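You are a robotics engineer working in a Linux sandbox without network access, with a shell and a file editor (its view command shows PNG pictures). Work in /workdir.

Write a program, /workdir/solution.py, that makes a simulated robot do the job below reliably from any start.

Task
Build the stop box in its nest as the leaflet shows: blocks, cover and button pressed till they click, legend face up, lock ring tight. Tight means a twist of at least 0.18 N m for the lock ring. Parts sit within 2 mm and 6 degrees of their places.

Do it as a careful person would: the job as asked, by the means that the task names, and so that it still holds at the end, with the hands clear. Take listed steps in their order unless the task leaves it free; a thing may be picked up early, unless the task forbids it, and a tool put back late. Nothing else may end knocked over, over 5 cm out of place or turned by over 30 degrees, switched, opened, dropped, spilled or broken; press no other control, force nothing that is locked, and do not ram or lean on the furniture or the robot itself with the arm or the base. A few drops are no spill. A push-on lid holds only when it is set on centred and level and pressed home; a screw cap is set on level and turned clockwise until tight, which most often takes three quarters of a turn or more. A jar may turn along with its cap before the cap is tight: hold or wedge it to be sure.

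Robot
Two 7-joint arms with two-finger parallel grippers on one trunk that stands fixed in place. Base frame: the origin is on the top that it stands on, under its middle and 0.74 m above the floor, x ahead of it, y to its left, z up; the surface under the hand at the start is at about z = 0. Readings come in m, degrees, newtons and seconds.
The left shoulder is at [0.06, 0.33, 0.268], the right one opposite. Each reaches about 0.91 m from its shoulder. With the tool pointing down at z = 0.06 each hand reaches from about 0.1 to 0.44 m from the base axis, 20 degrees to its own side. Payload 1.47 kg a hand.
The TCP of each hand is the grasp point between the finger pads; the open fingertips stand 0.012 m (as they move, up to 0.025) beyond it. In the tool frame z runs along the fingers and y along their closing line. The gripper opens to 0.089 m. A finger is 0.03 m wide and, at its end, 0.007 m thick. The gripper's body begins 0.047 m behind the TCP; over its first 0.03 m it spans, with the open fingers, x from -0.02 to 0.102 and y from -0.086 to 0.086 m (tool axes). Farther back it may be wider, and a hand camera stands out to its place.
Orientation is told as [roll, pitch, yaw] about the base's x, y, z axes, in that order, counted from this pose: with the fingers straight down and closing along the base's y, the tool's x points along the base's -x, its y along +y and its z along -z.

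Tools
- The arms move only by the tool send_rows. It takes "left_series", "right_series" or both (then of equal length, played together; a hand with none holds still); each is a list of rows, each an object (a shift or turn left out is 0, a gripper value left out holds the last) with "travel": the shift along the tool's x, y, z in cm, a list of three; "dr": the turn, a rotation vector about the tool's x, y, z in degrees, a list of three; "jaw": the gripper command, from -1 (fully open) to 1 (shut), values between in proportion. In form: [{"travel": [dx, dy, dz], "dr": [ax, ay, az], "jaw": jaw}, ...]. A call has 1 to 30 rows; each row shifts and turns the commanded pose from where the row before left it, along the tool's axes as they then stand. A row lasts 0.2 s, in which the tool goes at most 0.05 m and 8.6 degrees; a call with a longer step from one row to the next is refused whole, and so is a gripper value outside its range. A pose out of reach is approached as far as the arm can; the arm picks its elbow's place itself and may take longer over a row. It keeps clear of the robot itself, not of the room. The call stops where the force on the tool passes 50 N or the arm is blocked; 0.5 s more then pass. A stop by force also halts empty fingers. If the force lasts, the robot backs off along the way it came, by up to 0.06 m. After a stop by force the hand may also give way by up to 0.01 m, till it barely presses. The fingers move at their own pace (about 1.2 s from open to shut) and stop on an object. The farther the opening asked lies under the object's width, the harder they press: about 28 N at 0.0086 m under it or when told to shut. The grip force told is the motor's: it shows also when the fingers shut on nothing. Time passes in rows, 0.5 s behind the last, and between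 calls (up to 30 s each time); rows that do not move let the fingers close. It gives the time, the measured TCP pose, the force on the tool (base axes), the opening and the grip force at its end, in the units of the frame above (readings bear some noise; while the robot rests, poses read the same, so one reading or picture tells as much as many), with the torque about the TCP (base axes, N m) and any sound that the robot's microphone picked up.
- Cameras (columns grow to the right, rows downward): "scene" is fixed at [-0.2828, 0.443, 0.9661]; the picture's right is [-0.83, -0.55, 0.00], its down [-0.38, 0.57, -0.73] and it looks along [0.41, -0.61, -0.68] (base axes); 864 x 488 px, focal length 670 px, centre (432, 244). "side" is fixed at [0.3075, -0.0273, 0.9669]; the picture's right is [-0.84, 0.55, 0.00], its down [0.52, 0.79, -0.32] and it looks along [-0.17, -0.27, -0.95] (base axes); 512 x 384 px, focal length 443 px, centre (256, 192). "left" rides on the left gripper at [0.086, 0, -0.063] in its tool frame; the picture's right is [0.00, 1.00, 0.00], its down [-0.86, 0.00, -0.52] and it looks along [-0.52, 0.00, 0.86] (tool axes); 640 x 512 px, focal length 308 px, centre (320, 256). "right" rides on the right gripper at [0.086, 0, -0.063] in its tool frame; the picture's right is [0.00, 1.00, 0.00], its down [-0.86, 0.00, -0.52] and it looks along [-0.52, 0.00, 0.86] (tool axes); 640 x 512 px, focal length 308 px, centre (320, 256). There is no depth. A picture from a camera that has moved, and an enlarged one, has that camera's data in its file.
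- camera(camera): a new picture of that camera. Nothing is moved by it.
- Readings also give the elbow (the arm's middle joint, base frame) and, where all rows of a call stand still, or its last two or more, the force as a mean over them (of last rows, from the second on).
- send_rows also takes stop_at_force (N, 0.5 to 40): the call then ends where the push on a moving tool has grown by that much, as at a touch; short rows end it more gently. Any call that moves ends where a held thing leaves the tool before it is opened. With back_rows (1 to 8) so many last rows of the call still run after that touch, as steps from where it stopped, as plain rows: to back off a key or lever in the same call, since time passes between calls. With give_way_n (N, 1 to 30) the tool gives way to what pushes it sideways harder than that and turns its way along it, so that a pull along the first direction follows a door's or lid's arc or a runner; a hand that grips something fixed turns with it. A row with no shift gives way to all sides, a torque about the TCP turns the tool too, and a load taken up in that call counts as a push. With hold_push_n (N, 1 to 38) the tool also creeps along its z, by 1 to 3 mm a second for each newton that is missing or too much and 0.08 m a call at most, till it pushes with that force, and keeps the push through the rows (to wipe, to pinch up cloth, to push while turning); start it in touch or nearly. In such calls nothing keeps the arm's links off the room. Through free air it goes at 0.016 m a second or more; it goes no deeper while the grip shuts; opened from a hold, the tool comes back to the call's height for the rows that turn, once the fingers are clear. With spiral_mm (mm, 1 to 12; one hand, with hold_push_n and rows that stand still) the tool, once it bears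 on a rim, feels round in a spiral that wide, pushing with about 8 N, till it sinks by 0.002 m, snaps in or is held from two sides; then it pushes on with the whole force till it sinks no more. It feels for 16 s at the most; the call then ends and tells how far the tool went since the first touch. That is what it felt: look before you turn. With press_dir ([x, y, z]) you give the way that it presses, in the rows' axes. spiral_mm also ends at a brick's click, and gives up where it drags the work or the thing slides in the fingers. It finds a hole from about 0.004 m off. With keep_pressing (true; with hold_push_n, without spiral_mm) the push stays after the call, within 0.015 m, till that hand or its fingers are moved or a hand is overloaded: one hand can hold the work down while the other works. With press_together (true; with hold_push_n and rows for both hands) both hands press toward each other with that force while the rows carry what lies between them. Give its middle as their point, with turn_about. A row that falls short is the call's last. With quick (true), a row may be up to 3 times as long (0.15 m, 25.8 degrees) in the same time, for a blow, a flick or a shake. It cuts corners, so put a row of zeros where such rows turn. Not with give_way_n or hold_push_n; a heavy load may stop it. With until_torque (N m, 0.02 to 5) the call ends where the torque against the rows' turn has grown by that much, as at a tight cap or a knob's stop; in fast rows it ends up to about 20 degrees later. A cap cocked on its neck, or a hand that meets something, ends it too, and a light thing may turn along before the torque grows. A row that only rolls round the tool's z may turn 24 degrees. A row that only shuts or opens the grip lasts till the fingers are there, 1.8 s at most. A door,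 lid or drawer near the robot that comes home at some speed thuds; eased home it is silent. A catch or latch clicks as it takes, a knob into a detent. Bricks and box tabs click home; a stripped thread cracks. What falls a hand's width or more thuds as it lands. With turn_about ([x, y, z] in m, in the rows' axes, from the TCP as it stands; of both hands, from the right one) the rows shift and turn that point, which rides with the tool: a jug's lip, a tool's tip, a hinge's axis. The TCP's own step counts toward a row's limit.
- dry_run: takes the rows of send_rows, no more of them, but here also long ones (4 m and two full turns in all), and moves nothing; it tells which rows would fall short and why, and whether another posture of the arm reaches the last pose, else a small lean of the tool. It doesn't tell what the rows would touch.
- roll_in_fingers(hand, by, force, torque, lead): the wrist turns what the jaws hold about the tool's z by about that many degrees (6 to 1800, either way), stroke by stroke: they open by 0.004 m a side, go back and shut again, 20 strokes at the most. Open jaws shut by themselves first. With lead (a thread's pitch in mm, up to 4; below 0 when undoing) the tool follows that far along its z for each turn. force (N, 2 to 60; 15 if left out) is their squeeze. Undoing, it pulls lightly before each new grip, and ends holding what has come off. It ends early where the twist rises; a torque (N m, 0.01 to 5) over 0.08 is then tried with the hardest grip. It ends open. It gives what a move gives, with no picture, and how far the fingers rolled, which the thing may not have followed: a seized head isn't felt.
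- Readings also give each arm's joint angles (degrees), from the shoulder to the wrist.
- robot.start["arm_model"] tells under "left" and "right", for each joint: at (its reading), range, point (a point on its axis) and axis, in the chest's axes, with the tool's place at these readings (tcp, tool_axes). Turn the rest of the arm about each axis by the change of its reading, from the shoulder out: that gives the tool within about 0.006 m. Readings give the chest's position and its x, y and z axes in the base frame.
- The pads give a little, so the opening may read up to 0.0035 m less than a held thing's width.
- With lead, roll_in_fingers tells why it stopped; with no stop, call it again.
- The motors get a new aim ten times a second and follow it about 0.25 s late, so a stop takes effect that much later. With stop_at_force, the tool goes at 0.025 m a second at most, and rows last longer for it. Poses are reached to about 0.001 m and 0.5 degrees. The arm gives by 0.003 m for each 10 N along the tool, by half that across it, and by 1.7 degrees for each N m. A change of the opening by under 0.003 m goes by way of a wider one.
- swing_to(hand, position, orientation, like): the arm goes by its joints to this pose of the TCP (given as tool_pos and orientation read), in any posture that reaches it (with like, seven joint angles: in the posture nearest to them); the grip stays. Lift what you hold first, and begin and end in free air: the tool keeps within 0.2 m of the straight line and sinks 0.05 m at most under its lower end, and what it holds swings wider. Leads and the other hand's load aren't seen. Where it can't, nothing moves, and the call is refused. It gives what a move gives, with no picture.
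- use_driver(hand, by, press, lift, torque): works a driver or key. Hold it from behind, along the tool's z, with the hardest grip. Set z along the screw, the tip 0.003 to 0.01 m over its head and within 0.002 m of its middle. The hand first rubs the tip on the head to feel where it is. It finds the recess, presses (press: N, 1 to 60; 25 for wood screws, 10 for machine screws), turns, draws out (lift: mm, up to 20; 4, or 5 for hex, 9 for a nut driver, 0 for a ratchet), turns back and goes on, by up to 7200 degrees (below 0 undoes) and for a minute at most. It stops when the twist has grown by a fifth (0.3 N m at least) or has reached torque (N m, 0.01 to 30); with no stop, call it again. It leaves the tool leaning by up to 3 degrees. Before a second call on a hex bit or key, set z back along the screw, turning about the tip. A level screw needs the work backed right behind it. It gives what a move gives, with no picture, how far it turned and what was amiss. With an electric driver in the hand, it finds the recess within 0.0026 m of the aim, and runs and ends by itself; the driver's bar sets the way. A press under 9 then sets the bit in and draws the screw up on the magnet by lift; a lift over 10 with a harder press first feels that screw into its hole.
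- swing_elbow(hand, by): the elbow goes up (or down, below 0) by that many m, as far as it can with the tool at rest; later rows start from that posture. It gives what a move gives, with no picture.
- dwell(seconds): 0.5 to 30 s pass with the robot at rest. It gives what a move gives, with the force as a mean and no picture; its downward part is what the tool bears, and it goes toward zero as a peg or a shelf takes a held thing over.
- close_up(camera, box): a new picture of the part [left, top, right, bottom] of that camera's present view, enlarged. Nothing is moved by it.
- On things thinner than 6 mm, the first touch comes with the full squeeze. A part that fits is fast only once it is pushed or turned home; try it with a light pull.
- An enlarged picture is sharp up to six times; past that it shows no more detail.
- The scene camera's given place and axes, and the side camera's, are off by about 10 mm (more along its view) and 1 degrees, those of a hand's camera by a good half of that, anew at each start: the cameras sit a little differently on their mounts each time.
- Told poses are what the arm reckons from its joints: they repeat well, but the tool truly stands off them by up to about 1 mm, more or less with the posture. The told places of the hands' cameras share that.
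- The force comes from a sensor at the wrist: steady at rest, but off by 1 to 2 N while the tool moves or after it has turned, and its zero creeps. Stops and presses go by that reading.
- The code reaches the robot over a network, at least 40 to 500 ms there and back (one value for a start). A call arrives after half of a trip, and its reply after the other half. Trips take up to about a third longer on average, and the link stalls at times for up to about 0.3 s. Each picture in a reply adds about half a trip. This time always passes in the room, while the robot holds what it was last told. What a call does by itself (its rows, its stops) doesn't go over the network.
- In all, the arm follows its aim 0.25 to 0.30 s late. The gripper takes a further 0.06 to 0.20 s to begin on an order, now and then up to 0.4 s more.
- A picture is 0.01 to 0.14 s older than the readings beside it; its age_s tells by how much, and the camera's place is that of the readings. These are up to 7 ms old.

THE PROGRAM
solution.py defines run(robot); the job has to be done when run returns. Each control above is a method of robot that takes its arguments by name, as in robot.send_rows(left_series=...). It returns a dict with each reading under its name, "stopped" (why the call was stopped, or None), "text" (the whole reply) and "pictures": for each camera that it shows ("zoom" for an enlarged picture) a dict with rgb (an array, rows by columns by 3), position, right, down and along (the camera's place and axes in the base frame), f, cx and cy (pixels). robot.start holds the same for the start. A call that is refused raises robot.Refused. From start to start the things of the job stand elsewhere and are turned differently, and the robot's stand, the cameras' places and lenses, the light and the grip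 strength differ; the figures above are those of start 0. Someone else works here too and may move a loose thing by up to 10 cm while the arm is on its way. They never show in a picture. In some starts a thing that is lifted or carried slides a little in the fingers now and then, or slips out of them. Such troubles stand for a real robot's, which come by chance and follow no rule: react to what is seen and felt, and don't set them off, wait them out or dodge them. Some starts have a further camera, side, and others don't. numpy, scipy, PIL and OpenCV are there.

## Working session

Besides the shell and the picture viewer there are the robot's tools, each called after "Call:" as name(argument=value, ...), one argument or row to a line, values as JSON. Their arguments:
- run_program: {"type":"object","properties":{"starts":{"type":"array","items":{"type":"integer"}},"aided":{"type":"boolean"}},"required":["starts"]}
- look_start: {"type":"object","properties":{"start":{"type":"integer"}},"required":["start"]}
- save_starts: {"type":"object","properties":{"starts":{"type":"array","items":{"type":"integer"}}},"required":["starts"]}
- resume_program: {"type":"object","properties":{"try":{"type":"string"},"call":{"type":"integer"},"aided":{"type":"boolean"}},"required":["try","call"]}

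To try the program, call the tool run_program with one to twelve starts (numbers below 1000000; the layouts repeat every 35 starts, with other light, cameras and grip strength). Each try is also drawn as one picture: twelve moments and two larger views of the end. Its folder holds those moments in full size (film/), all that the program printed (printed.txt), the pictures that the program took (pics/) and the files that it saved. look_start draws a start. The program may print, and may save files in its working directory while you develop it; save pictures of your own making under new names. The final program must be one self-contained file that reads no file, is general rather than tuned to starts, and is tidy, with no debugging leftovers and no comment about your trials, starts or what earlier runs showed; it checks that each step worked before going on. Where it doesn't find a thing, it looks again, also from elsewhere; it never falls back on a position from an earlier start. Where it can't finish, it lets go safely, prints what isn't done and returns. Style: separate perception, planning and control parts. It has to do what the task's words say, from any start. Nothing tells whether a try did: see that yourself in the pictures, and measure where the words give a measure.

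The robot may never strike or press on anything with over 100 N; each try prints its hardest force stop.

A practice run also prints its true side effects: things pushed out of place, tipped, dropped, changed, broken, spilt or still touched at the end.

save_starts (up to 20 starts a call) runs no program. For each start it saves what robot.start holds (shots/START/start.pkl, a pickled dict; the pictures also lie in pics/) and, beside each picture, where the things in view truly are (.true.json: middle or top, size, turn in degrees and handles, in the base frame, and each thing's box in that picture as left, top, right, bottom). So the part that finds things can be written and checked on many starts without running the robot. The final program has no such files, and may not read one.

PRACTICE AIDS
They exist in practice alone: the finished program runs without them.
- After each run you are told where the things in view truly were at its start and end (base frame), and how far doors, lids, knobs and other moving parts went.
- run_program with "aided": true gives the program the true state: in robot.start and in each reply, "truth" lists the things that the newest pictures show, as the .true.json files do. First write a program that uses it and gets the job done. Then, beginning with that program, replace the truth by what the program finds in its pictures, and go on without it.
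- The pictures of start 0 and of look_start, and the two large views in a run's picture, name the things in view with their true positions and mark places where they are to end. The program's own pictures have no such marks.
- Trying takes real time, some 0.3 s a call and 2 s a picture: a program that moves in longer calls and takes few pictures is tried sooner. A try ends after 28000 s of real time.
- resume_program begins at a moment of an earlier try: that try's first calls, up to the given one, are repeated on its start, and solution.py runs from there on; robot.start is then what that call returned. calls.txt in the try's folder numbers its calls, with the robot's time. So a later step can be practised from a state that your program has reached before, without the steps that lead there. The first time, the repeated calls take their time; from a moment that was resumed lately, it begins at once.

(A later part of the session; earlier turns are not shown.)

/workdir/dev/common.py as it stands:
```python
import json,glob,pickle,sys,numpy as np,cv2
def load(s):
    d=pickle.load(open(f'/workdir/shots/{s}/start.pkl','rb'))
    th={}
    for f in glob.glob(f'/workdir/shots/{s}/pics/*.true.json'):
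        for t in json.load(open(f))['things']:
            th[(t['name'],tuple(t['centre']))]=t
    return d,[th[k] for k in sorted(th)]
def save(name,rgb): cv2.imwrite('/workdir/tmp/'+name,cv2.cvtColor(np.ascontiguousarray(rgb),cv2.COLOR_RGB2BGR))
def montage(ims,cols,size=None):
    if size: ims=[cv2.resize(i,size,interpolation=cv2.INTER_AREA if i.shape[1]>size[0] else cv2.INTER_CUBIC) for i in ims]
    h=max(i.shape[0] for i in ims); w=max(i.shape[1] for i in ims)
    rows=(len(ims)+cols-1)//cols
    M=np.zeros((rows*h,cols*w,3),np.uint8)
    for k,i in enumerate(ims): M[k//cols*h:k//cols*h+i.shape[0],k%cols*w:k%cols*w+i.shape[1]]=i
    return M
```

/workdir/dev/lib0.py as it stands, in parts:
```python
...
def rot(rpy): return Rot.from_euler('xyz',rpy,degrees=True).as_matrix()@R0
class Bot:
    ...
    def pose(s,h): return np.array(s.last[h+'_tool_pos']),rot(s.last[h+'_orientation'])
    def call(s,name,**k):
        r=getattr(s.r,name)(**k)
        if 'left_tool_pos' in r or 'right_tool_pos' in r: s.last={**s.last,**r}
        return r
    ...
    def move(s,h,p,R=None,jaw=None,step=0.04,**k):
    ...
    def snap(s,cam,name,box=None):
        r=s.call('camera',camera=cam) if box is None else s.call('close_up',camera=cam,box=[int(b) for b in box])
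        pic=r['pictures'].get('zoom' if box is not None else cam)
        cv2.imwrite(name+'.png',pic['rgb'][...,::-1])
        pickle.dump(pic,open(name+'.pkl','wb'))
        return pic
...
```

Call:
run_program(
  starts=[0],
  aided=true,
)

```text
start 0: the program ran to its end; ended at 28 s after 42 calls; force stops 0; side effects: none; picture: runs/003_start0/film.png
truly, at the start (base frame, m): cable gland middle [0.176, -0.045, 0.01], turned -157.0 degrees; legend plate middle [0.308, -0.06, 0.018], turned -90.0 degrees; stop box cover middle [0.198, -0.572, 0.031], turned 65.0 degrees; lock ring middle [0.346, -0.152, 0.005], turned 32.0 degrees; mushroom button middle [0.166, -0.233, 0.014], turned 140.0 degrees; red contact block middle [0.219, -0.1, 0.022], turned 74.0 degrees; green contact block middle [0.384, -0.247, 0.022], turned 71.0 degrees; red contact block middle [0.422, -0.38, 0.022], turned -62.0 degrees; leaflet middle [0.571, -0.2, 0.133], turned -89.0 degrees; stop box base middle [0.283, -0.365, 0.021], turned -90.0 degrees; worn brake disc middle [0.233, 0.09, 0.008], turned -80.0 degrees; leaflet middle [0.572, 0.295, 0.133], turned -90.0 degrees
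truly, at the end (base frame, m): cable gland middle [0.176, -0.045, 0.01], turned -157.0 degrees; legend plate middle [0.308, -0.06, 0.018], turned -90.0 degrees; stop box cover middle [0.198, -0.572, 0.031], turned 65.0 degrees; lock ring middle [0.346, -0.152, 0.005], turned 32.0 degrees; mushroom button middle [0.166, -0.233, 0.014], turned 140.0 degrees; red contact block middle [0.219, -0.1, 0.022], turned 74.0 degrees; green contact block middle [0.384, -0.247, 0.022], turned 71.0 degrees; red contact block middle [0.422, -0.38, 0.022], turned -62.0 degrees; worn brake disc middle [0.233, 0.09, 0.008], turned -80.0 degrees; joint cover middle [0.273, 0.225, 0.083], turned -90.0 degrees; stop box base middle [0.283, -0.365, 0.021], turned -90.0 degrees; leaflet middle [0.572, 0.295, 0.133], turned -90.0 degrees; leaflet middle [0.571, -0.2, 0.133], turned -89.0 degrees
ft [0.4  0.25 0.33] -> [0.4004 0.2495 0.3298] [0.0, 0.0, 0.0] F [0.2, 0.1, 0.4] gap 0.0887 None []
t: 3.0
left_tool_pos: [0.4004, 0.2495, 0.3298]
left_orientation: [0.0, 0.0, 0.0]
left_contact_force: [0.2, 0.1, 0.4]
left_torque: [-0.01, 0.03, 0.0]
left_finger_gap: 0.0887
left_grip_force: 0.1
left_joint angles: [25.5, -25.5, -9.6, 124.3, -4.2, 80.9, -162.5]
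left_elbow: [-0.008, 0.372, 0.5551]
right_tool_pos: [0.3464, -0.4494, 0.3318]
right_orientation: [-0.2, 0.0, -0.1]
right_contact_force: [0.1, 0.3, 0.2]
right_torque: [-0.06, 0.02, 0.0]
right_finger_gap: 0.0887
right_grip_force: 0.0
right_joint angles: [-50.4, -35.7, 20.0, 129.5, 11.4, 84.6, 145.0]
right_elbow: [-0.009, -0.2182, 0.535]
left joints allow a turn about the tool's z of: [80.0, -360.0]
chest position: [-0.0001, 0.0001, 0.2681]
chest axes: [[1.0, 0.0, 0.0], [0.0, 1.0, 0.0], [0.0, 0.0, 1.0]]
move right [ 0.4  -0.22  0.33] -> [ 0.3993 -0.2198  0.3294] [-0.1, -25.0, -0.2] F [0.4, -0.2, 0.4] gap 0.0887 None []
1.60 times; it has an f, cx and cy of its own
{'position': array([ 0.2956, -0.2198,  0.3509]), 'right': array([ 1.2e-03,  1.0e+00, -2.0e-04]), 'down': array([ 5.548e-01, -5.000e-04,  8.320e-01]), 'along': array([ 0.832 , -0.0011, -0.5548]), 'f': 492.8, 'cx': 320.0, 'cy': 409.6, 'age_s': 0.071, 'rgb': (512, 640, 3)}
move right [ 0.33 -0.3   0.25] -> [ 0.331  -0.3006  0.25  ] [0.2, 0.0, 0.2] F [0.0, 0.2, 0.2] gap 0.0887 None []
move right [ 0.2655 -0.365   0.1281] -> [ 0.2653 -0.3656  0.129 ] [0.2, 0.0, 0.3] F [-0.1, 0.2, 0.0] gap 0.0887 None []
move right [ 0.2743 -0.3801  0.1281] -> [ 0.2748 -0.3795  0.1277] [0.0, 0.1, 59.9] F [0.5, 1.3, 0.3] gap 0.0887 None []
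move right [ 0.283  -0.3475  0.1281] -> [ 0.2817 -0.355   0.1291] [-0.2, 0.1, -65.9] F [-0.4, -0.4, 0.3] gap 0.0887 None []
move right [ 0.3237 -0.365   0.1417] -> [ 0.324  -0.3647  0.1418] [0.3, 30.8, 0.4] F [-0.2, 0.2, 0.1] gap 0.0887 None []
move right [ 0.3665 -0.247   0.1281] -> [ 0.3656 -0.247   0.128 ] [0.1, 0.1, -0.2] F [0.2, 0.2, 0.3] gap 0.0887 None []
move right [ 0.3285 -0.152   0.1131] -> [ 0.328  -0.1524  0.1122] [-0.2, -0.1, 0.3] F [0.2, 0.2, 0.5] gap 0.0887 None []
move right [ 0.2905 -0.06    0.1231] -> [ 0.3023 -0.0881  0.1204] [0.0, -0.1, 0.3] F [0.4, 0.3, 0.0] gap 0.0887 None []
move right [ 0.1673 -0.0601  0.1181] -> [ 0.1676 -0.0595  0.1183] [0.1, 0.3, 59.7] F [0.8, 1.4, 0.3] gap 0.0887 None []
move right [ 0.2103 -0.1151  0.1281] -> [ 0.2107 -0.1152  0.1278] [0.2, -0.2, 60.0] F [0.5, 1.3, 0.2] gap 0.0887 None []
```

```bash
cd /workdir; ls runs/003_start0 runs/003_start0/*/; cat runs/003_start0/calls.txt | head -20; head -c 1500 runs/003_start0/printed.txt; cd dev; python3 -c "
from common import *
R='/workdir/runs/003_start0/'
rd=lambda n: cv2.imread(R+n+'.png')[...,::-1]
save('leaf.png',montage([rd(f'cell{i}{j}')[::-1,::-1] for i in range(3) for j in range(3)],3))
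save('parts.png',montage([rd(n)[::-1,::-1] for n in 'base0 base60 base-90 basetop green ring legend gland red'.split()],3))
"
```

```text
runs/003_start0:
base-90.pkl
base-90.png
base-90_full.pkl
base-90_full.png
base0.pkl
base0.png
base0_full.pkl
base0_full.png
base60.pkl
base60.png
base60_full.pkl
base60_full.png
basetop.pkl
basetop.png
basetop_full.pkl
basetop_full.png
calls.txt
cell00.pkl
cell00.png
cell01.pkl
cell01.png
cell02.pkl
cell02.png
cell10.pkl
cell10.png
cell11.pkl
cell11.png
cell12.pkl
cell12.png
cell20.pkl
cell20.png
cell21.pkl
cell21.png
cell22.pkl
cell22.png
film
film.png
gland.pkl
gland.png
gland_full.pkl
gland_full.png
green.pkl
green.png
green_full.pkl
green_full.png
leaf_full.pkl
leaf_full.png
leaf_full2.pkl
leaf_full2.png
legend.pkl
legend.png
legend_full.pkl
legend_full.png
pics
printed.txt
red.pkl
red.png
red_full.pkl
red_full.png
ring.pkl
ring.png
ring_full.pkl
ring_full.png
solution.py

runs/003_start0/film/:
00_0s.png
01_5s.png
02_5s.png
03_11s.png
04_11s.png
05_16s.png
06_16s.png
07_21s.png
08_21s.png
09_27s.png
10_27s.png
11_28s.png

runs/003_start0/pics/:
000_left.json
000_left.png
000_right.json
000_right.png
000_scene.json
000_scene.png
000_side.json
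000_side.png
003_right.json
003_right.png
004_zoom.json
004_zoom.png
005_right.json
005_right.png
007_zoom.json
007_zoom.png
008_zoom.json
008_zoom.png
009_zoom.json
009_zoom.png
010_zoom.json
010_zoom.png
011_zoom.json
011_zoom.png
012_zoom.json
012_zoom.png
013_zoom.json
013_zoom.png
014_zoom.json
014_zoom.png
015_zoom.json
015_zoom.png
018_right.json
018_right.png
019_zoom.json
019_zoom.png
022_right.json
022_right.png
023_zoom.json
023_zoom.png
026_right.json
026_right.png
027_zoom.json
027_zoom.png
029_right.json
029_right.png
030_zoom.json
030_zoom.png
032_right.json
032_right.png
034_zoom.json
034_zoom.png
036_right.json
036_right.png
037_zoom.json
037_zoom.png
039_right.json
039_right.png
040_zoom.json
040_zoom.png
043_right.json
043_right.png
044_zoom.json
044_zoom.png
046_right.json
046_right.png
047_zoom.json
047_zoom.png
1 3.0 s send_rows
2 4.8 s send_rows
3 4.8 s camera
4 4.9 s close_up
5 5.0 s camera
6 5.1 s close_up
7 5.2 s close_up
8 5.3 s close_up
9 5.4 s close_up
10 5.5 s close_up
11 5.6 s close_up
12 5.7 s close_up
13 5.8 s close_up
14 5.9 s close_up
15 7.3 s send_rows
16 8.7 s send_rows
17 8.8 s camera
18 8.9 s close_up
19 11.1 s send_rows
20 11.2 s camera
dict_keys(['stopped', 'text', 't', 'left_tool_pos', 'left_orientation', 'left_contact_force', 'left_torque', 'left_finger_gap', 'left_grip_force', 'left_joint angles', 'left_elbow', 'right_tool_pos', 'right_orientation', 'right_contact_force', 'right_torque', 'right_finger_gap', 'right_grip_force', 'right_joint angles', 'right_elbow', 'chest position', 'chest axes', 'truth', 'pictures', 'arm_model'])
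move left [0.4  0.25 0.33] -> [0.4004 0.2495 0.3298] [0.0, 0.0, 0.0] F [0.2, 0.1, 0.4] gap 0.0887 None []
t: 3.0
left_tool_pos: [0.4004, 0.2495, 0.3298]
left_orientation: [0.0, 0.0, 0.0]
left_contact_force: [0.2, 0.1, 0.4]
left_torque: [-0.01, 0.03, 0.0]
left_finger_gap: 0.0887
left_grip_force: 0.1
left_joint angles: [25.5, -25.5, -9.6, 124.3, -4.2, 80.9, -162.5]
left_elbow: [-0.008, 0.372, 0.5551]
right_tool_pos: [0.3464, -0.4494, 0.3318]
right_orientation: [-0.2, 0.0, -0.1]
right_contact_force: [0.1, 0.3, 0.2]
right_torque: [-0.06, 0.02, 0.0]
right_finger_gap: 0.0887
right_grip_force: 0.0
right_joint angles: [-50.4, -35.7, 20.0, 129.5, 11.4, 84.6, 145.0]
right_elbow: [-0.009, -0.2182, 0.535]
left joints allow a turn about the tool's z of: [80.0, -360.0]
chest position: [-0.0001, 0.0001, 0.2681]
chest axes: [[1.0, 0.0, 0.0], [0.0, 1.0, 0.0], [0.0, 0.0, 1.0]]
move right [ 0.4  -0.22  0.33] -> [ 0.3993 -0.2198  0.3294] [-0.1, -25.0, -0.2] F [0.4, -0.2, 0.4] gap 0.0887 None []
1.60 times; it has an f, cx and cy of its own
{'position': array([ 0.2956, -0.2198,  0.3509]), 'right': ar
```

View /workdir/tmp/leaf.png

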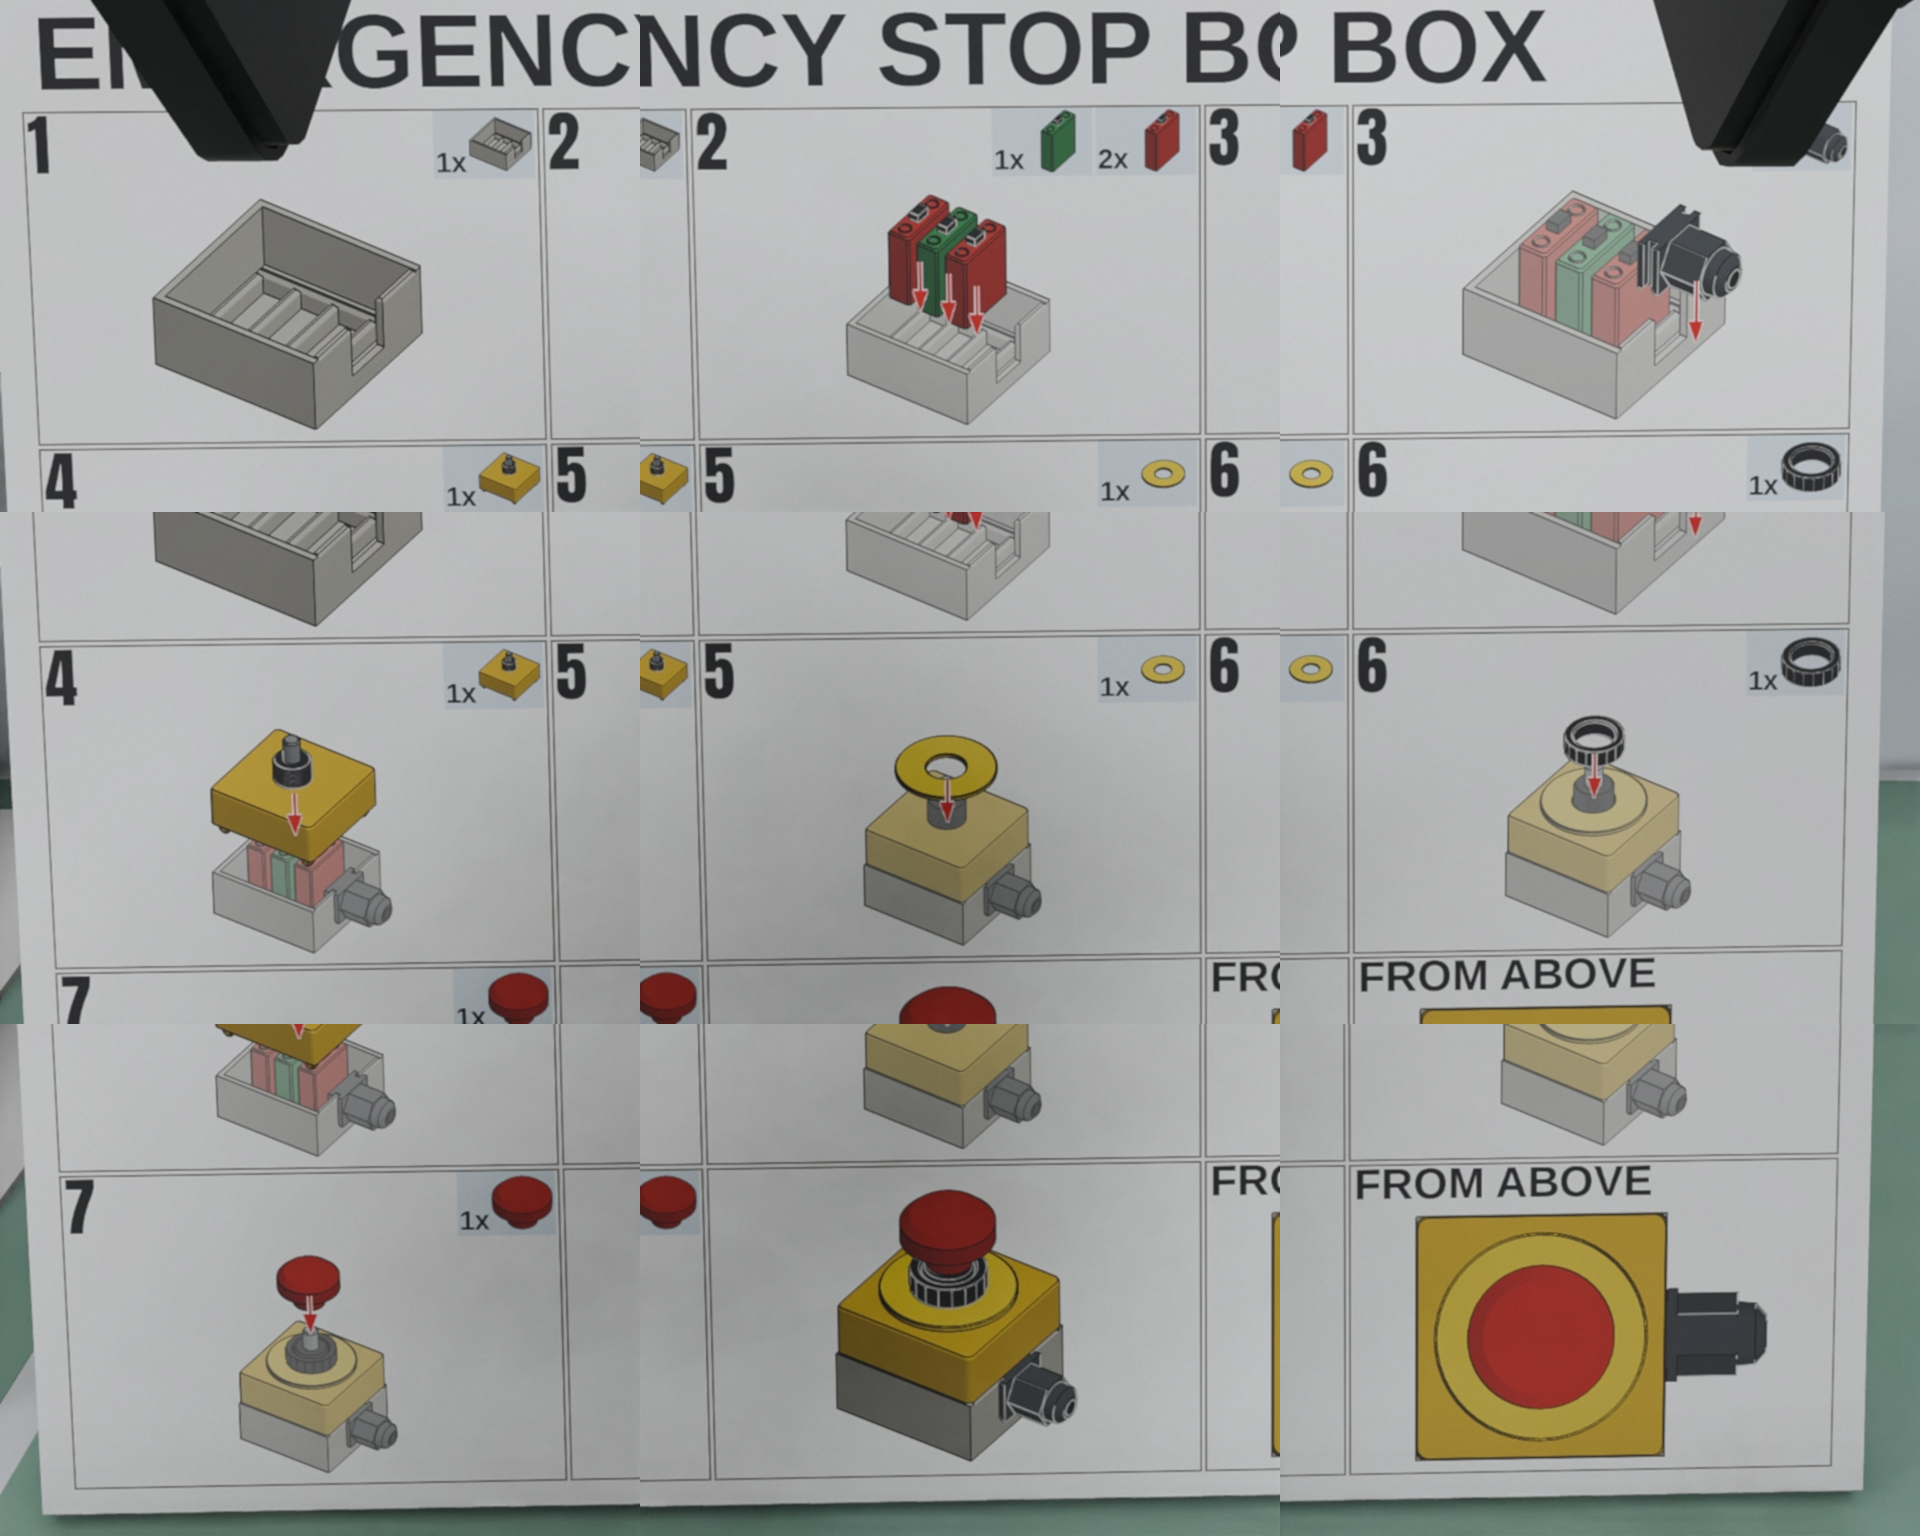

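View /workdir/tmp/parts.png

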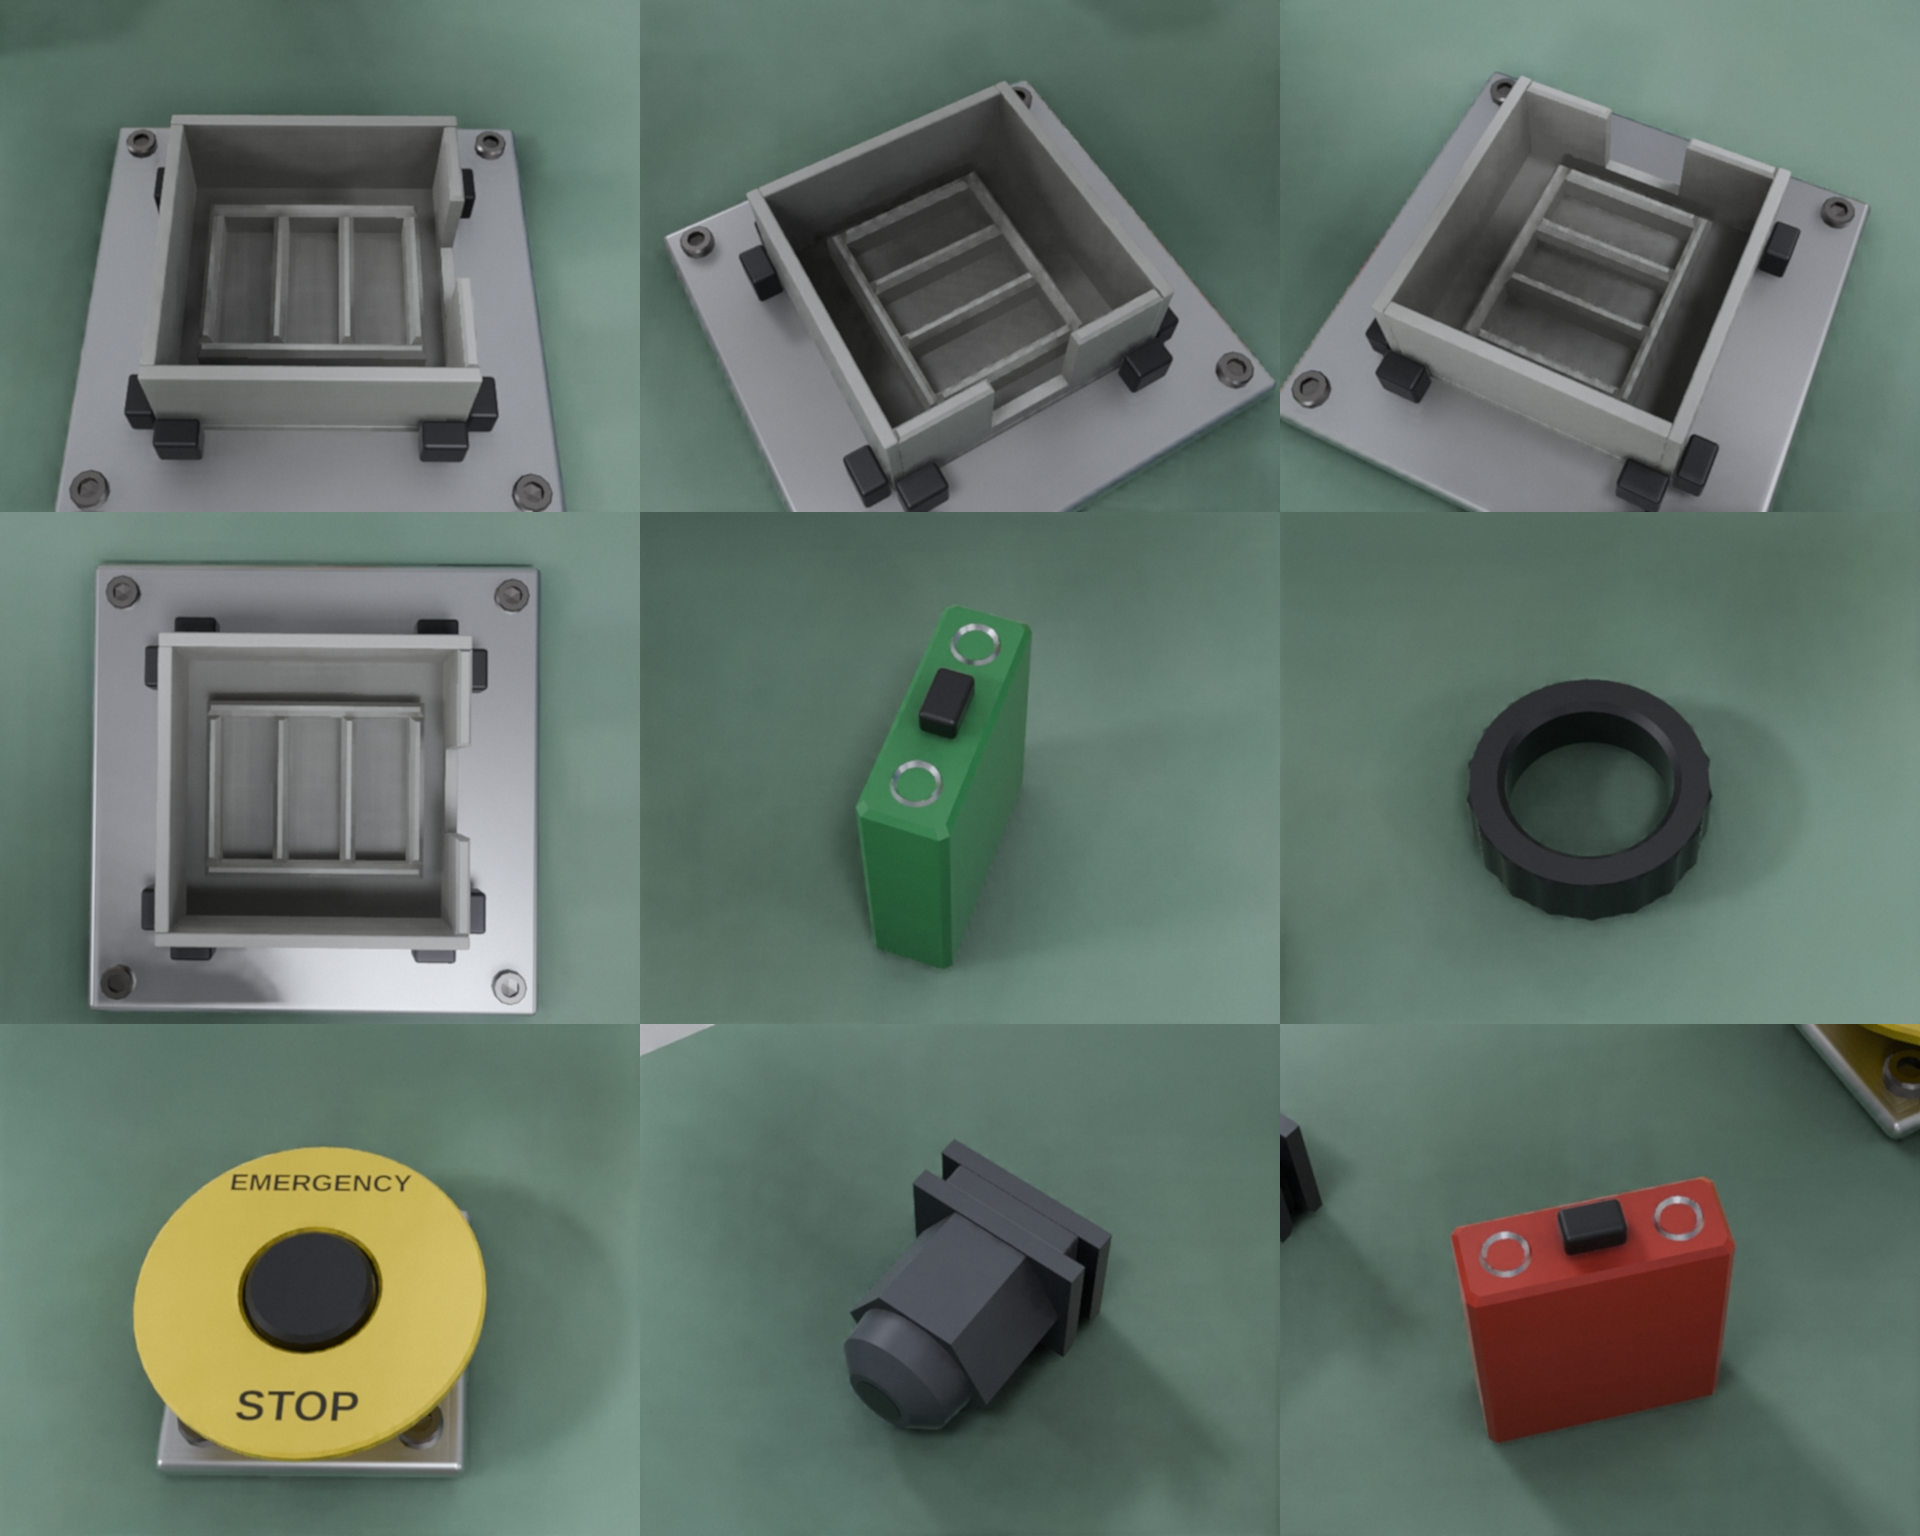

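```bash
cd /workdir; cat > dev/kin.py <<'E'
import numpy as np
from scipy.spatial.transform import Rotation as Rot
class Kin:
    def __init__(s,start,h):
        m=start['arm_model'][h]; s.at=np.array(m['at']); s.range=np.array(m['range'])
        c=np.array(start['chest position']); s.pt=np.array(m['point'])+c; s.ax=np.array(m['axis']); s.ax/=np.linalg.norm(s.ax,axis=1)[:,None]
        s.tcp=np.array(m['tcp'])+c; s.R=np.array(m['tool_axes']).T
    def fk(s,q):
        R=np.eye(3);t=np.zeros(3);P=[];A=[]
        for i in range(7):
            P.append(R@s.pt[i]+t);A.append(R@s.ax[i])
            Ri=Rot.from_rotvec(s.ax[i]*np.radians(q[i]-s.at[i])).as_matrix()
            t=t+R@(s.pt[i]-Ri@s.pt[i]);R=R@Ri
        return R@s.tcp+t,R@s.R,np.array(P),np.array(A)
E
cd dev; python3 -c "
from common import *; from kin import *
np.set_printoptions(precision=4,suppress=True)
d,_=load(0)
for h in ['right','left']:
    k=Kin(d,h); p,R,P,A=k.fk(np.zeros(7)); print(p,R,P,A,sep='\n')
L=[]
for s in range(35):
    d,th=load(s)
    for t in th:
        if any(n in t['name'] for n in ['gland','block','ring','button','box']):
            c=np.array(t['centre'][:2]); L.append((round(np.linalg.norm(c-[0.06,-0.33]),3),s,t['name'],t['centre'][:2],t['yaw'],round(np.linalg.norm(c),3),round(np.linalg.norm(c-[0.06,0.33]),3)))
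L.sort()
for l in L[:22]+L[-8:]: print(l)
print()
L.sort(key=lambda l:l[5])
for l in L[:8]: print(l)
"
cd ..; cat dev/lib0.py > solution.py; cat >> solution.py <<'E'
def run(robot):
    b=Bot(robot)
    b.move('left',[0.40,0.25,0.33])
    b.move('right',[0.33,-0.30,0.2],rot([0,0,90]))
    print(b.last['right_joint angles'])
    for i in range(3):
        r=b.call('send_rows',right_series=[{}]); print('zero',r['right_tool_pos'],r['right_orientation'],r['t'])
    for d in [0.02]*6+[-0.02]*6+[0.1]*3+[-0.1]*3:
        r=b.call('send_rows',right_series=[{'travel':[d,0,0]}]); print(d,r['right_tool_pos'],r['right_orientation'],r['t'])
    for d in [0.02]*4+[-0.02]*4:
        r=b.call('send_rows',right_series=[{'travel':[0,d,0]}]); print(d,r['right_tool_pos'],r['right_orientation'],r['t'])
    for d in [0.2]*4+[-0.2]*4:
        r=b.call('send_rows',right_series=[{'dr':[0,0,d]}]); print(d,r['right_tool_pos'],r['right_orientation'],r['t'])
    for j in [-0.8,-0.5,0,0.3,0.6,0.8,0.9,1,0.5,-1]:
        r=b.call('send_rows',right_series=[{'jaw':j}]); print('jaw',j,r['right_finger_gap'],r['right_grip_force'],r['t'],r['right_tool_pos'])
    p0,Ra=b.pose('right')
    for p,yaw in [([0.233,-0.365,0.05],90),([0.2,-0.33,0.03],90),([0.18,-0.33,0.03],90),([0.16,-0.34,0.04],90),([0.16,-0.34,0.04],180),([-0.02,0.17,0.04],180)]:
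        rows=b.rows(p0,Ra,np.array(p),rot([0,0,yaw]),step=10,deg=360)
        r=robot.dry_run(right_series=rows); print(p,yaw,r['text'],[k for k in r])
    # look at the right gripper with the left camera
    b.move('right',[0.30,-0.15,0.2],rot([0,0,90]))
    b.move('left',[0.30,0.12,0.17],rot([0,0,-90])@Rot.from_euler('y',-45,degrees=True).as_matrix())
    for j in [-1,0,1]:
        b.call('send_rows',right_series=[{'jaw':j}])
        pic=b.snap('left','g%d'%j)
        pic=b.snap('right','own%d'%j)
    b.move('right',[0.30,-0.15,0.2],rot([0,0,180]),jaw=0)
    b.snap('left','g2')
    b.snap('scene','g3')
E
```

```text
[-0.0409 -0.33    1.1504]
[[-1.     -0.      0.0001]
 [ 0.     -1.     -0.0001]
 [ 0.0001 -0.0001  1.    ]]
[[ 0.0599 -0.3299  0.2681]
 [ 0.0599 -0.3299  0.2681]
 [ 0.06   -0.3299  0.5611]
 [ 0.1125 -0.3299  0.5611]
 [ 0.035  -0.3299  0.9036]
 [ 0.035  -0.3299  0.9036]
 [-0.041  -0.3299  1.0006]]
[[ 0.      0.      1.    ]
 [-0.0001  1.      0.    ]
 [ 0.      0.0001  1.    ]
 [-0.0001  1.     -0.    ]
 [-0.     -0.0001  1.    ]
 [-0.0001  1.      0.0001]
 [ 0.0001 -0.0001  1.    ]]
[-0.0411  0.3301  1.1505]
[[-1.      0.      0.0001]
 [-0.     -1.      0.    ]
 [ 0.0001  0.      1.    ]]
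[[ 0.0599  0.3301  0.2681]
 [ 0.0599  0.3301  0.2681]
 [ 0.0599  0.3301  0.5611]
 [ 0.1124  0.3301  0.5611]
 [ 0.0348  0.3301  0.9037]
 [ 0.0348  0.3301  0.9037]
 [-0.0412  0.3301  1.0007]]
[[ 0.      0.     -1.    ]
 [ 0.      1.      0.    ]
 [-0.     -0.     -1.    ]
 [-0.      1.     -0.    ]
 [ 0.0001 -0.0001 -1.    ]
 [-0.0001  1.     -0.0001]
 [-0.0001 -0.     -1.    ]]
(np.float64(0.104), 11, 'red contact block', [0.164, -0.34], 5.0, np.float64(0.377), np.float64(0.678))
(np.float64(0.111), 33, 'green contact block', [0.123, -0.239], -2.0, np.float64(0.269), np.float64(0.572))
(np.float64(0.119), 19, 'red contact block', [0.172, -0.37], -8.0, np.float64(0.408), np.float64(0.709))
(np.float64(0.123), 20, 'cable gland', [0.174, -0.375], -138.0, np.float64(0.413), np.float64(0.714))
(np.float64(0.123), 34, 'green contact block', [0.183, -0.335], 94.0, np.float64(0.382), np.float64(0.676))
(np.float64(0.124), 31, 'stop box cover', [0.096, -0.211], -41.0, np.float64(0.232), np.float64(0.542))
(np.float64(0.127), 17, 'stop box cover', [0.182, -0.293], -154.0, np.float64(0.345), np.float64(0.635))
(np.float64(0.129), 31, 'mushroom button', [0.187, -0.354], 144.0, np.float64(0.4), np.float64(0.696))
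(np.float64(0.13), 16, 'mushroom button', [0.062, -0.2], 73.0, np.float64(0.209), np.float64(0.53))
(np.float64(0.131), 14, 'stop box cover', [0.188, -0.303], -10.0, np.float64(0.357), np.float64(0.646))
(np.float64(0.133), 30, 'mushroom button', [0.164, -0.247], 138.0, np.float64(0.296), np.float64(0.586))
(np.float64(0.136), 28, 'red contact block', [0.187, -0.281], -172.0, np.float64(0.338), np.float64(0.624))
(np.float64(0.138), 32, 'cable gland', [0.196, -0.306], -58.0, np.float64(0.363), np.float64(0.65))
(np.float64(0.139), 13, 'red contact block', [0.171, -0.247], -128.0, np.float64(0.3), np.float64(0.588))
(np.float64(0.141), 33, 'lock ring', [0.196, -0.293], -33.0, np.float64(0.353), np.float64(0.638))
(np.float64(0.143), 1, 'green contact block', [0.203, -0.336], -154.0, np.float64(0.393), np.float64(0.681))
(np.float64(0.144), 0, 'mushroom button', [0.166, -0.233], 140.0, np.float64(0.286), np.float64(0.573))
(np.float64(0.145), 10, 'mushroom button', [0.137, -0.207], 74.0, np.float64(0.248), np.float64(0.542))
(np.float64(0.149), 18, 'cable gland', [0.205, -0.295], 9.0, np.float64(0.359), np.float64(0.642))
(np.float64(0.15), 6, 'green contact block', [0.187, -0.25], 130.0, np.float64(0.312), np.float64(0.594))
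(np.float64(0.152), 4, 'red contact block', [0.212, -0.321], -15.0, np.float64(0.385), np.float64(0.669))
(np.float64(0.152), 18, 'lock ring', [0.206, -0.371], 134.0, np.float64(0.424), np.float64(0.716))
(np.float64(0.525), 1, 'stop box cover', [0.512, -0.597], 149.0, np.float64(0.786), np.float64(1.031))
(np.float64(0.527), 17, 'red contact block', [0.45, 0.024], 156.0, np.float64(0.451), np.float64(0.496))
(np.float64(0.575), 31, 'red contact block', [0.248, 0.213], 0.0, np.float64(0.327), np.float64(0.221))
(np.float64(0.577), 18, 'green contact block', [0.516, 0.023], 73.0, np.float64(0.517), np.float64(0.55))
(np.float64(0.582), 14, 'cable gland', [0.288, 0.205], 169.0, np.float64(0.354), np.float64(0.26))
(np.float64(0.61), 16, 'red contact block', [0.385, 0.186], -125.0, np.float64(0.428), np.float64(0.355))
(np.float64(0.639), 15, 'red contact block', [0.277, 0.271], -37.0, np.float64(0.388), np.float64(0.225))
(np.float64(0.654), 3, 'cable gland', [0.406, 0.225], -121.0, np.float64(0.464), np.float64(0.362))

(np.float64(0.338), 27, 'green contact block', [0.103, 0.005], 18.0, np.float64(0.103), np.float64(0.328))
(np.float64(0.315), 23, 'red contact block', [0.108, -0.019], -9.0, np.float64(0.11), np.float64(0.352))
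(np.float64(0.286), 14, 'mushroom button', [0.125, -0.051], 151.0, np.float64(0.135), np.float64(0.387))
(np.float64(0.276), 21, 'green contact block', [0.128, -0.063], 173.0, np.float64(0.143), np.float64(0.399))
(np.float64(0.466), 31, 'green contact block', [0.054, 0.136], 77.0, np.float64(0.146), np.float64(0.194))
(np.float64(0.439), 14, 'red contact block', [0.103, 0.107], 16.0, np.float64(0.149), np.float64(0.227))
(np.float64(0.346), 9, 'red contact block', [0.157, 0.002], 58.0, np.float64(0.157), np.float64(0.342))
(np.float64(0.368), 1, 'red contact block', [0.16, 0.024], 80.0, np.float64(0.162), np.float64(0.322))
```

Call:
run_program(
  starts=[0],
)

```text
start 0: the program ran to its end; ended at 59 s after 69 calls; force stops 0; side effects: none; picture: runs/004_start0/film.png
truly, at the start (base frame, m): cable gland middle [0.176, -0.045, 0.01], turned -157.0 degrees; legend plate middle [0.308, -0.06, 0.018], turned -90.0 degrees; stop box cover middle [0.198, -0.572, 0.031], turned 65.0 degrees; lock ring middle [0.346, -0.152, 0.005], turned 32.0 degrees; mushroom button middle [0.166, -0.233, 0.014], turned 140.0 degrees; red contact block middle [0.219, -0.1, 0.022], turned 74.0 degrees; green contact block middle [0.384, -0.247, 0.022], turned 71.0 degrees; red contact block middle [0.422, -0.38, 0.022], turned -62.0 degrees; leaflet middle [0.571, -0.2, 0.133], turned -89.0 degrees; stop box base middle [0.283, -0.365, 0.021], turned -90.0 degrees; worn brake disc middle [0.233, 0.09, 0.008], turned -80.0 degrees; leaflet middle [0.572, 0.295, 0.133], turned -90.0 degrees
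truly, at the end (base frame, m): cable gland middle [0.176, -0.045, 0.01], turned -157.0 degrees; legend plate middle [0.308, -0.06, 0.018], turned -90.0 degrees; stop box cover middle [0.198, -0.572, 0.031], turned 65.0 degrees; lock ring middle [0.346, -0.152, 0.005], turned 32.0 degrees; mushroom button middle [0.166, -0.233, 0.014], turned 140.0 degrees; red contact block middle [0.219, -0.1, 0.022], turned 74.0 degrees; green contact block middle [0.384, -0.247, 0.022], turned 71.0 degrees; red contact block middle [0.422, -0.38, 0.022], turned -62.0 degrees; joint cover middle [0.273, 0.225, 0.083], turned -90.0 degrees; worn brake disc middle [0.233, 0.09, 0.008], turned -80.0 degrees; stop box base middle [0.283, -0.365, 0.021], turned -90.0 degrees; leaflet middle [0.571, -0.2, 0.133], turned -89.0 degrees; leaflet middle [0.572, 0.295, 0.133], turned -90.0 degrees
7, -0.2997, 0.1991] [0.0, 0.0, 89.4] 32.9
-0.2 [0.3298, -0.2997, 0.1991] [0.0, 0.0, 89.9] 33.7
-0.2 [0.3297, -0.2997, 0.1991] [0.0, 0.0, 89.9] 34.5
jaw -0.8 0.0799 0.1 35.6 [0.3297, -0.2997, 0.1991]
jaw -0.5 0.0668 0.1 36.8 [0.3297, -0.2997, 0.199]
jaw 0 0.0448 0.0 38.0 [0.3297, -0.2997, 0.199]
jaw 0.3 0.0308 0.0 39.0 [0.3297, -0.2997, 0.199]
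jaw 0.6 0.018 0.1 40.2 [0.3298, -0.2997, 0.2]
jaw 0.8 0.0079 0.0 41.4 [0.3298, -0.2997, 0.2]
jaw 0.9 0.004 0.0 42.7 [0.3298, -0.2997, 0.2]
jaw 1 0.0 22.5 43.7 [0.3298, -0.2997, 0.2]
jaw 0.5 0.022 0.0 44.9 [0.3298, -0.2997, 0.2]
jaw -1 0.0887 0.1 46.7 [0.3298, -0.2997, 0.1999]
[0.233, -0.365, 0.05] 90 every row is in reach ['stopped', 'text', 'every row is in reach', 'pictures']
[0.2, -0.33, 0.03] 90 right hand would fall short: row 1 (row 1: joint 2, 4 at its end (1 is at the shoulder); short by 0.039 m and 0.0 degrees; no clear posture reaches the last pose from here; it does with the tool turned by [0.0, 30.0, 0.0] degrees about the base axes) ['stopped', 'text', 'right hand would fall short', 'pictures']
[0.18, -0.33, 0.03] 90 right hand would fall short: row 1 (row 1: the arm would meet the robot's body; short by 0.061 m and 0.0 degrees; no clear posture reaches the last pose from here) ['stopped', 'text', 'right hand would fall short', 'pictures']
[0.16, -0.34, 0.04] 90 right hand would fall short: row 1 (row 1: the arm would meet the robot's body; short by 0.101 m and 0.0 degrees; no clear posture reaches the last pose from here) ['stopped', 'text', 'right hand would fall short', 'pictures']
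[0.16, -0.34, 0.04] 180 right hand would fall short: row 1 (row 1: joint 2, 4 at its end (1 is at the shoulder); short by 0.069 m and 26.0 degrees; no clear posture reaches the last pose from here; it does with the tool turned by [-21.0, 21.0, 0.0] degrees about the base axes) ['stopped', 'text', 'right hand would fall short', 'pictures']
[-0.02, 0.17, 0.04] 180 right hand would fall short: row 1 (row 1: the arm would meet the robot's body; short by 0.147 m and 22.0 degrees; another posture of the arm reaches the last pose) ['stopped', 'text', 'right hand would fall short', 'pictures']
move right [ 0.3  -0.15  0.2 ] -> [ 0.3    -0.1499  0.1992] [-0.1, 0.1, 89.9] F [0.8, 1.5, -0.1] gap 0.0887 None []
move left [0.3  0.12 0.17] -> [0.3206 0.1456 0.2038] [-7.7, -36.5, -67.5] F [2.9, -0.6, 2.1] gap 0.0887 None []
move right [ 0.3  -0.15  0.2 ] -> [ 0.3004 -0.1503  0.2002] [0.1, 0.0, -179.9] F [0.9, 2.6, -0.1] gap 0.0445 None []
```

```bash
cd /workdir; head -36 runs/004_start0/printed.txt; cd dev; python3 -c "
from common import *
R='/workdir/runs/004_start0/'
rd=lambda n: cv2.imread(R+n+'.png')[...,::-1]
save('g.png',montage([rd(n)[::-1,::-1] for n in 'g-1 g1 g2 own-1 own0 own1'.split()],3))
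"
```

```text
move left [0.4  0.25 0.33] -> [0.4002 0.2504 0.3305] [-0.2, -0.1, 0.1] F [0.1, 0.2, 0.5] gap 0.0887 None []
move right [ 0.33 -0.3   0.2 ] -> [ 0.3301 -0.2998  0.1994] [0.0, -0.1, 89.8] F [0.9, 1.9, -0.2] gap 0.0887 None []
[-15.9, -42.0, 20.0, 155.2, 14.6, 65.7, 83.2]
zero [0.3299, -0.2999, 0.1996] [0.0, 0.0, 89.9] 6.0
zero [0.33, -0.2999, 0.1996] [0.0, 0.0, 89.9] 6.8
zero [0.3299, -0.2999, 0.1996] [0.0, 0.0, 89.9] 7.6
0.02 [0.3299, -0.2999, 0.1996] [0.0, 0.0, 89.9] 8.5
0.02 [0.3303, -0.3008, 0.1996] [0.0, 0.0, 89.9] 9.2
0.02 [0.3303, -0.3008, 0.1996] [0.0, 0.0, 89.9] 10.0
0.02 [0.3303, -0.3008, 0.1996] [0.0, 0.0, 89.9] 10.8
0.02 [0.3303, -0.3008, 0.1996] [0.0, 0.0, 89.9] 11.6
0.02 [0.3303, -0.3007, 0.1996] [0.0, 0.0, 89.9] 12.4
-0.02 [0.3303, -0.3007, 0.1996] [0.0, 0.0, 89.9] 13.2
-0.02 [0.3303, -0.3007, 0.1996] [0.0, 0.0, 89.9] 14.0
-0.02 [0.3303, -0.3007, 0.1996] [0.0, 0.0, 89.9] 14.8
-0.02 [0.3303, -0.3008, 0.1996] [0.0, 0.0, 89.9] 15.6
-0.02 [0.3303, -0.3008, 0.1996] [0.0, 0.0, 89.9] 16.4
-0.02 [0.3298, -0.2998, 0.1994] [0.0, 0.0, 89.9] 17.1
0.1 [0.3303, -0.3006, 0.1995] [0.0, 0.0, 89.9] 17.9
0.1 [0.33, -0.3021, 0.1995] [0.0, 0.0, 89.9] 18.7
0.1 [0.3307, -0.303, 0.1995] [0.0, 0.0, 89.9] 19.5
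-0.1 [0.3301, -0.3019, 0.1994] [0.0, 0.0, 89.9] 20.3
-0.1 [0.3303, -0.3006, 0.1994] [0.0, 0.0, 89.9] 21.1
-0.1 [0.3298, -0.2996, 0.1992] [0.0, 0.0, 89.9] 21.9
0.02 [0.3297, -0.2997, 0.1992] [0.0, 0.0, 89.9] 22.6
0.02 [0.3297, -0.2997, 0.1992] [0.0, 0.0, 89.9] 23.4
0.02 [0.3297, -0.2997, 0.1992] [0.0, 0.0, 89.9] 24.2
0.02 [0.3297, -0.2997, 0.1992] [0.0, 0.0, 89.9] 25.0
-0.02 [0.3297, -0.2997, 0.1992] [0.0, 0.0, 89.9] 25.8
-0.02 [0.3297, -0.2997, 0.1992] [0.0, 0.0, 89.9] 26.6
-0.02 [0.3297, -0.2997, 0.1992] [0.0, 0.0, 89.9] 27.4
-0.02 [0.3297, -0.2997, 0.1992] [0.0, 0.0, 89.9] 28.2
0.2 [0.3297, -0.2997, 0.1992] [0.0, 0.0, 89.9] 28.9
0.2 [0.3297, -0.2997, 0.1991] [0.0, 0.0, 89.4] 29.7
0.2 [0.3297, -0.2997, 0.1992] [0.0, 0.0, 89.4] 30.5
0.2 [0.3297, -0.2997, 0.1991] [0.0, 0.0, 89.4] 31.3
```

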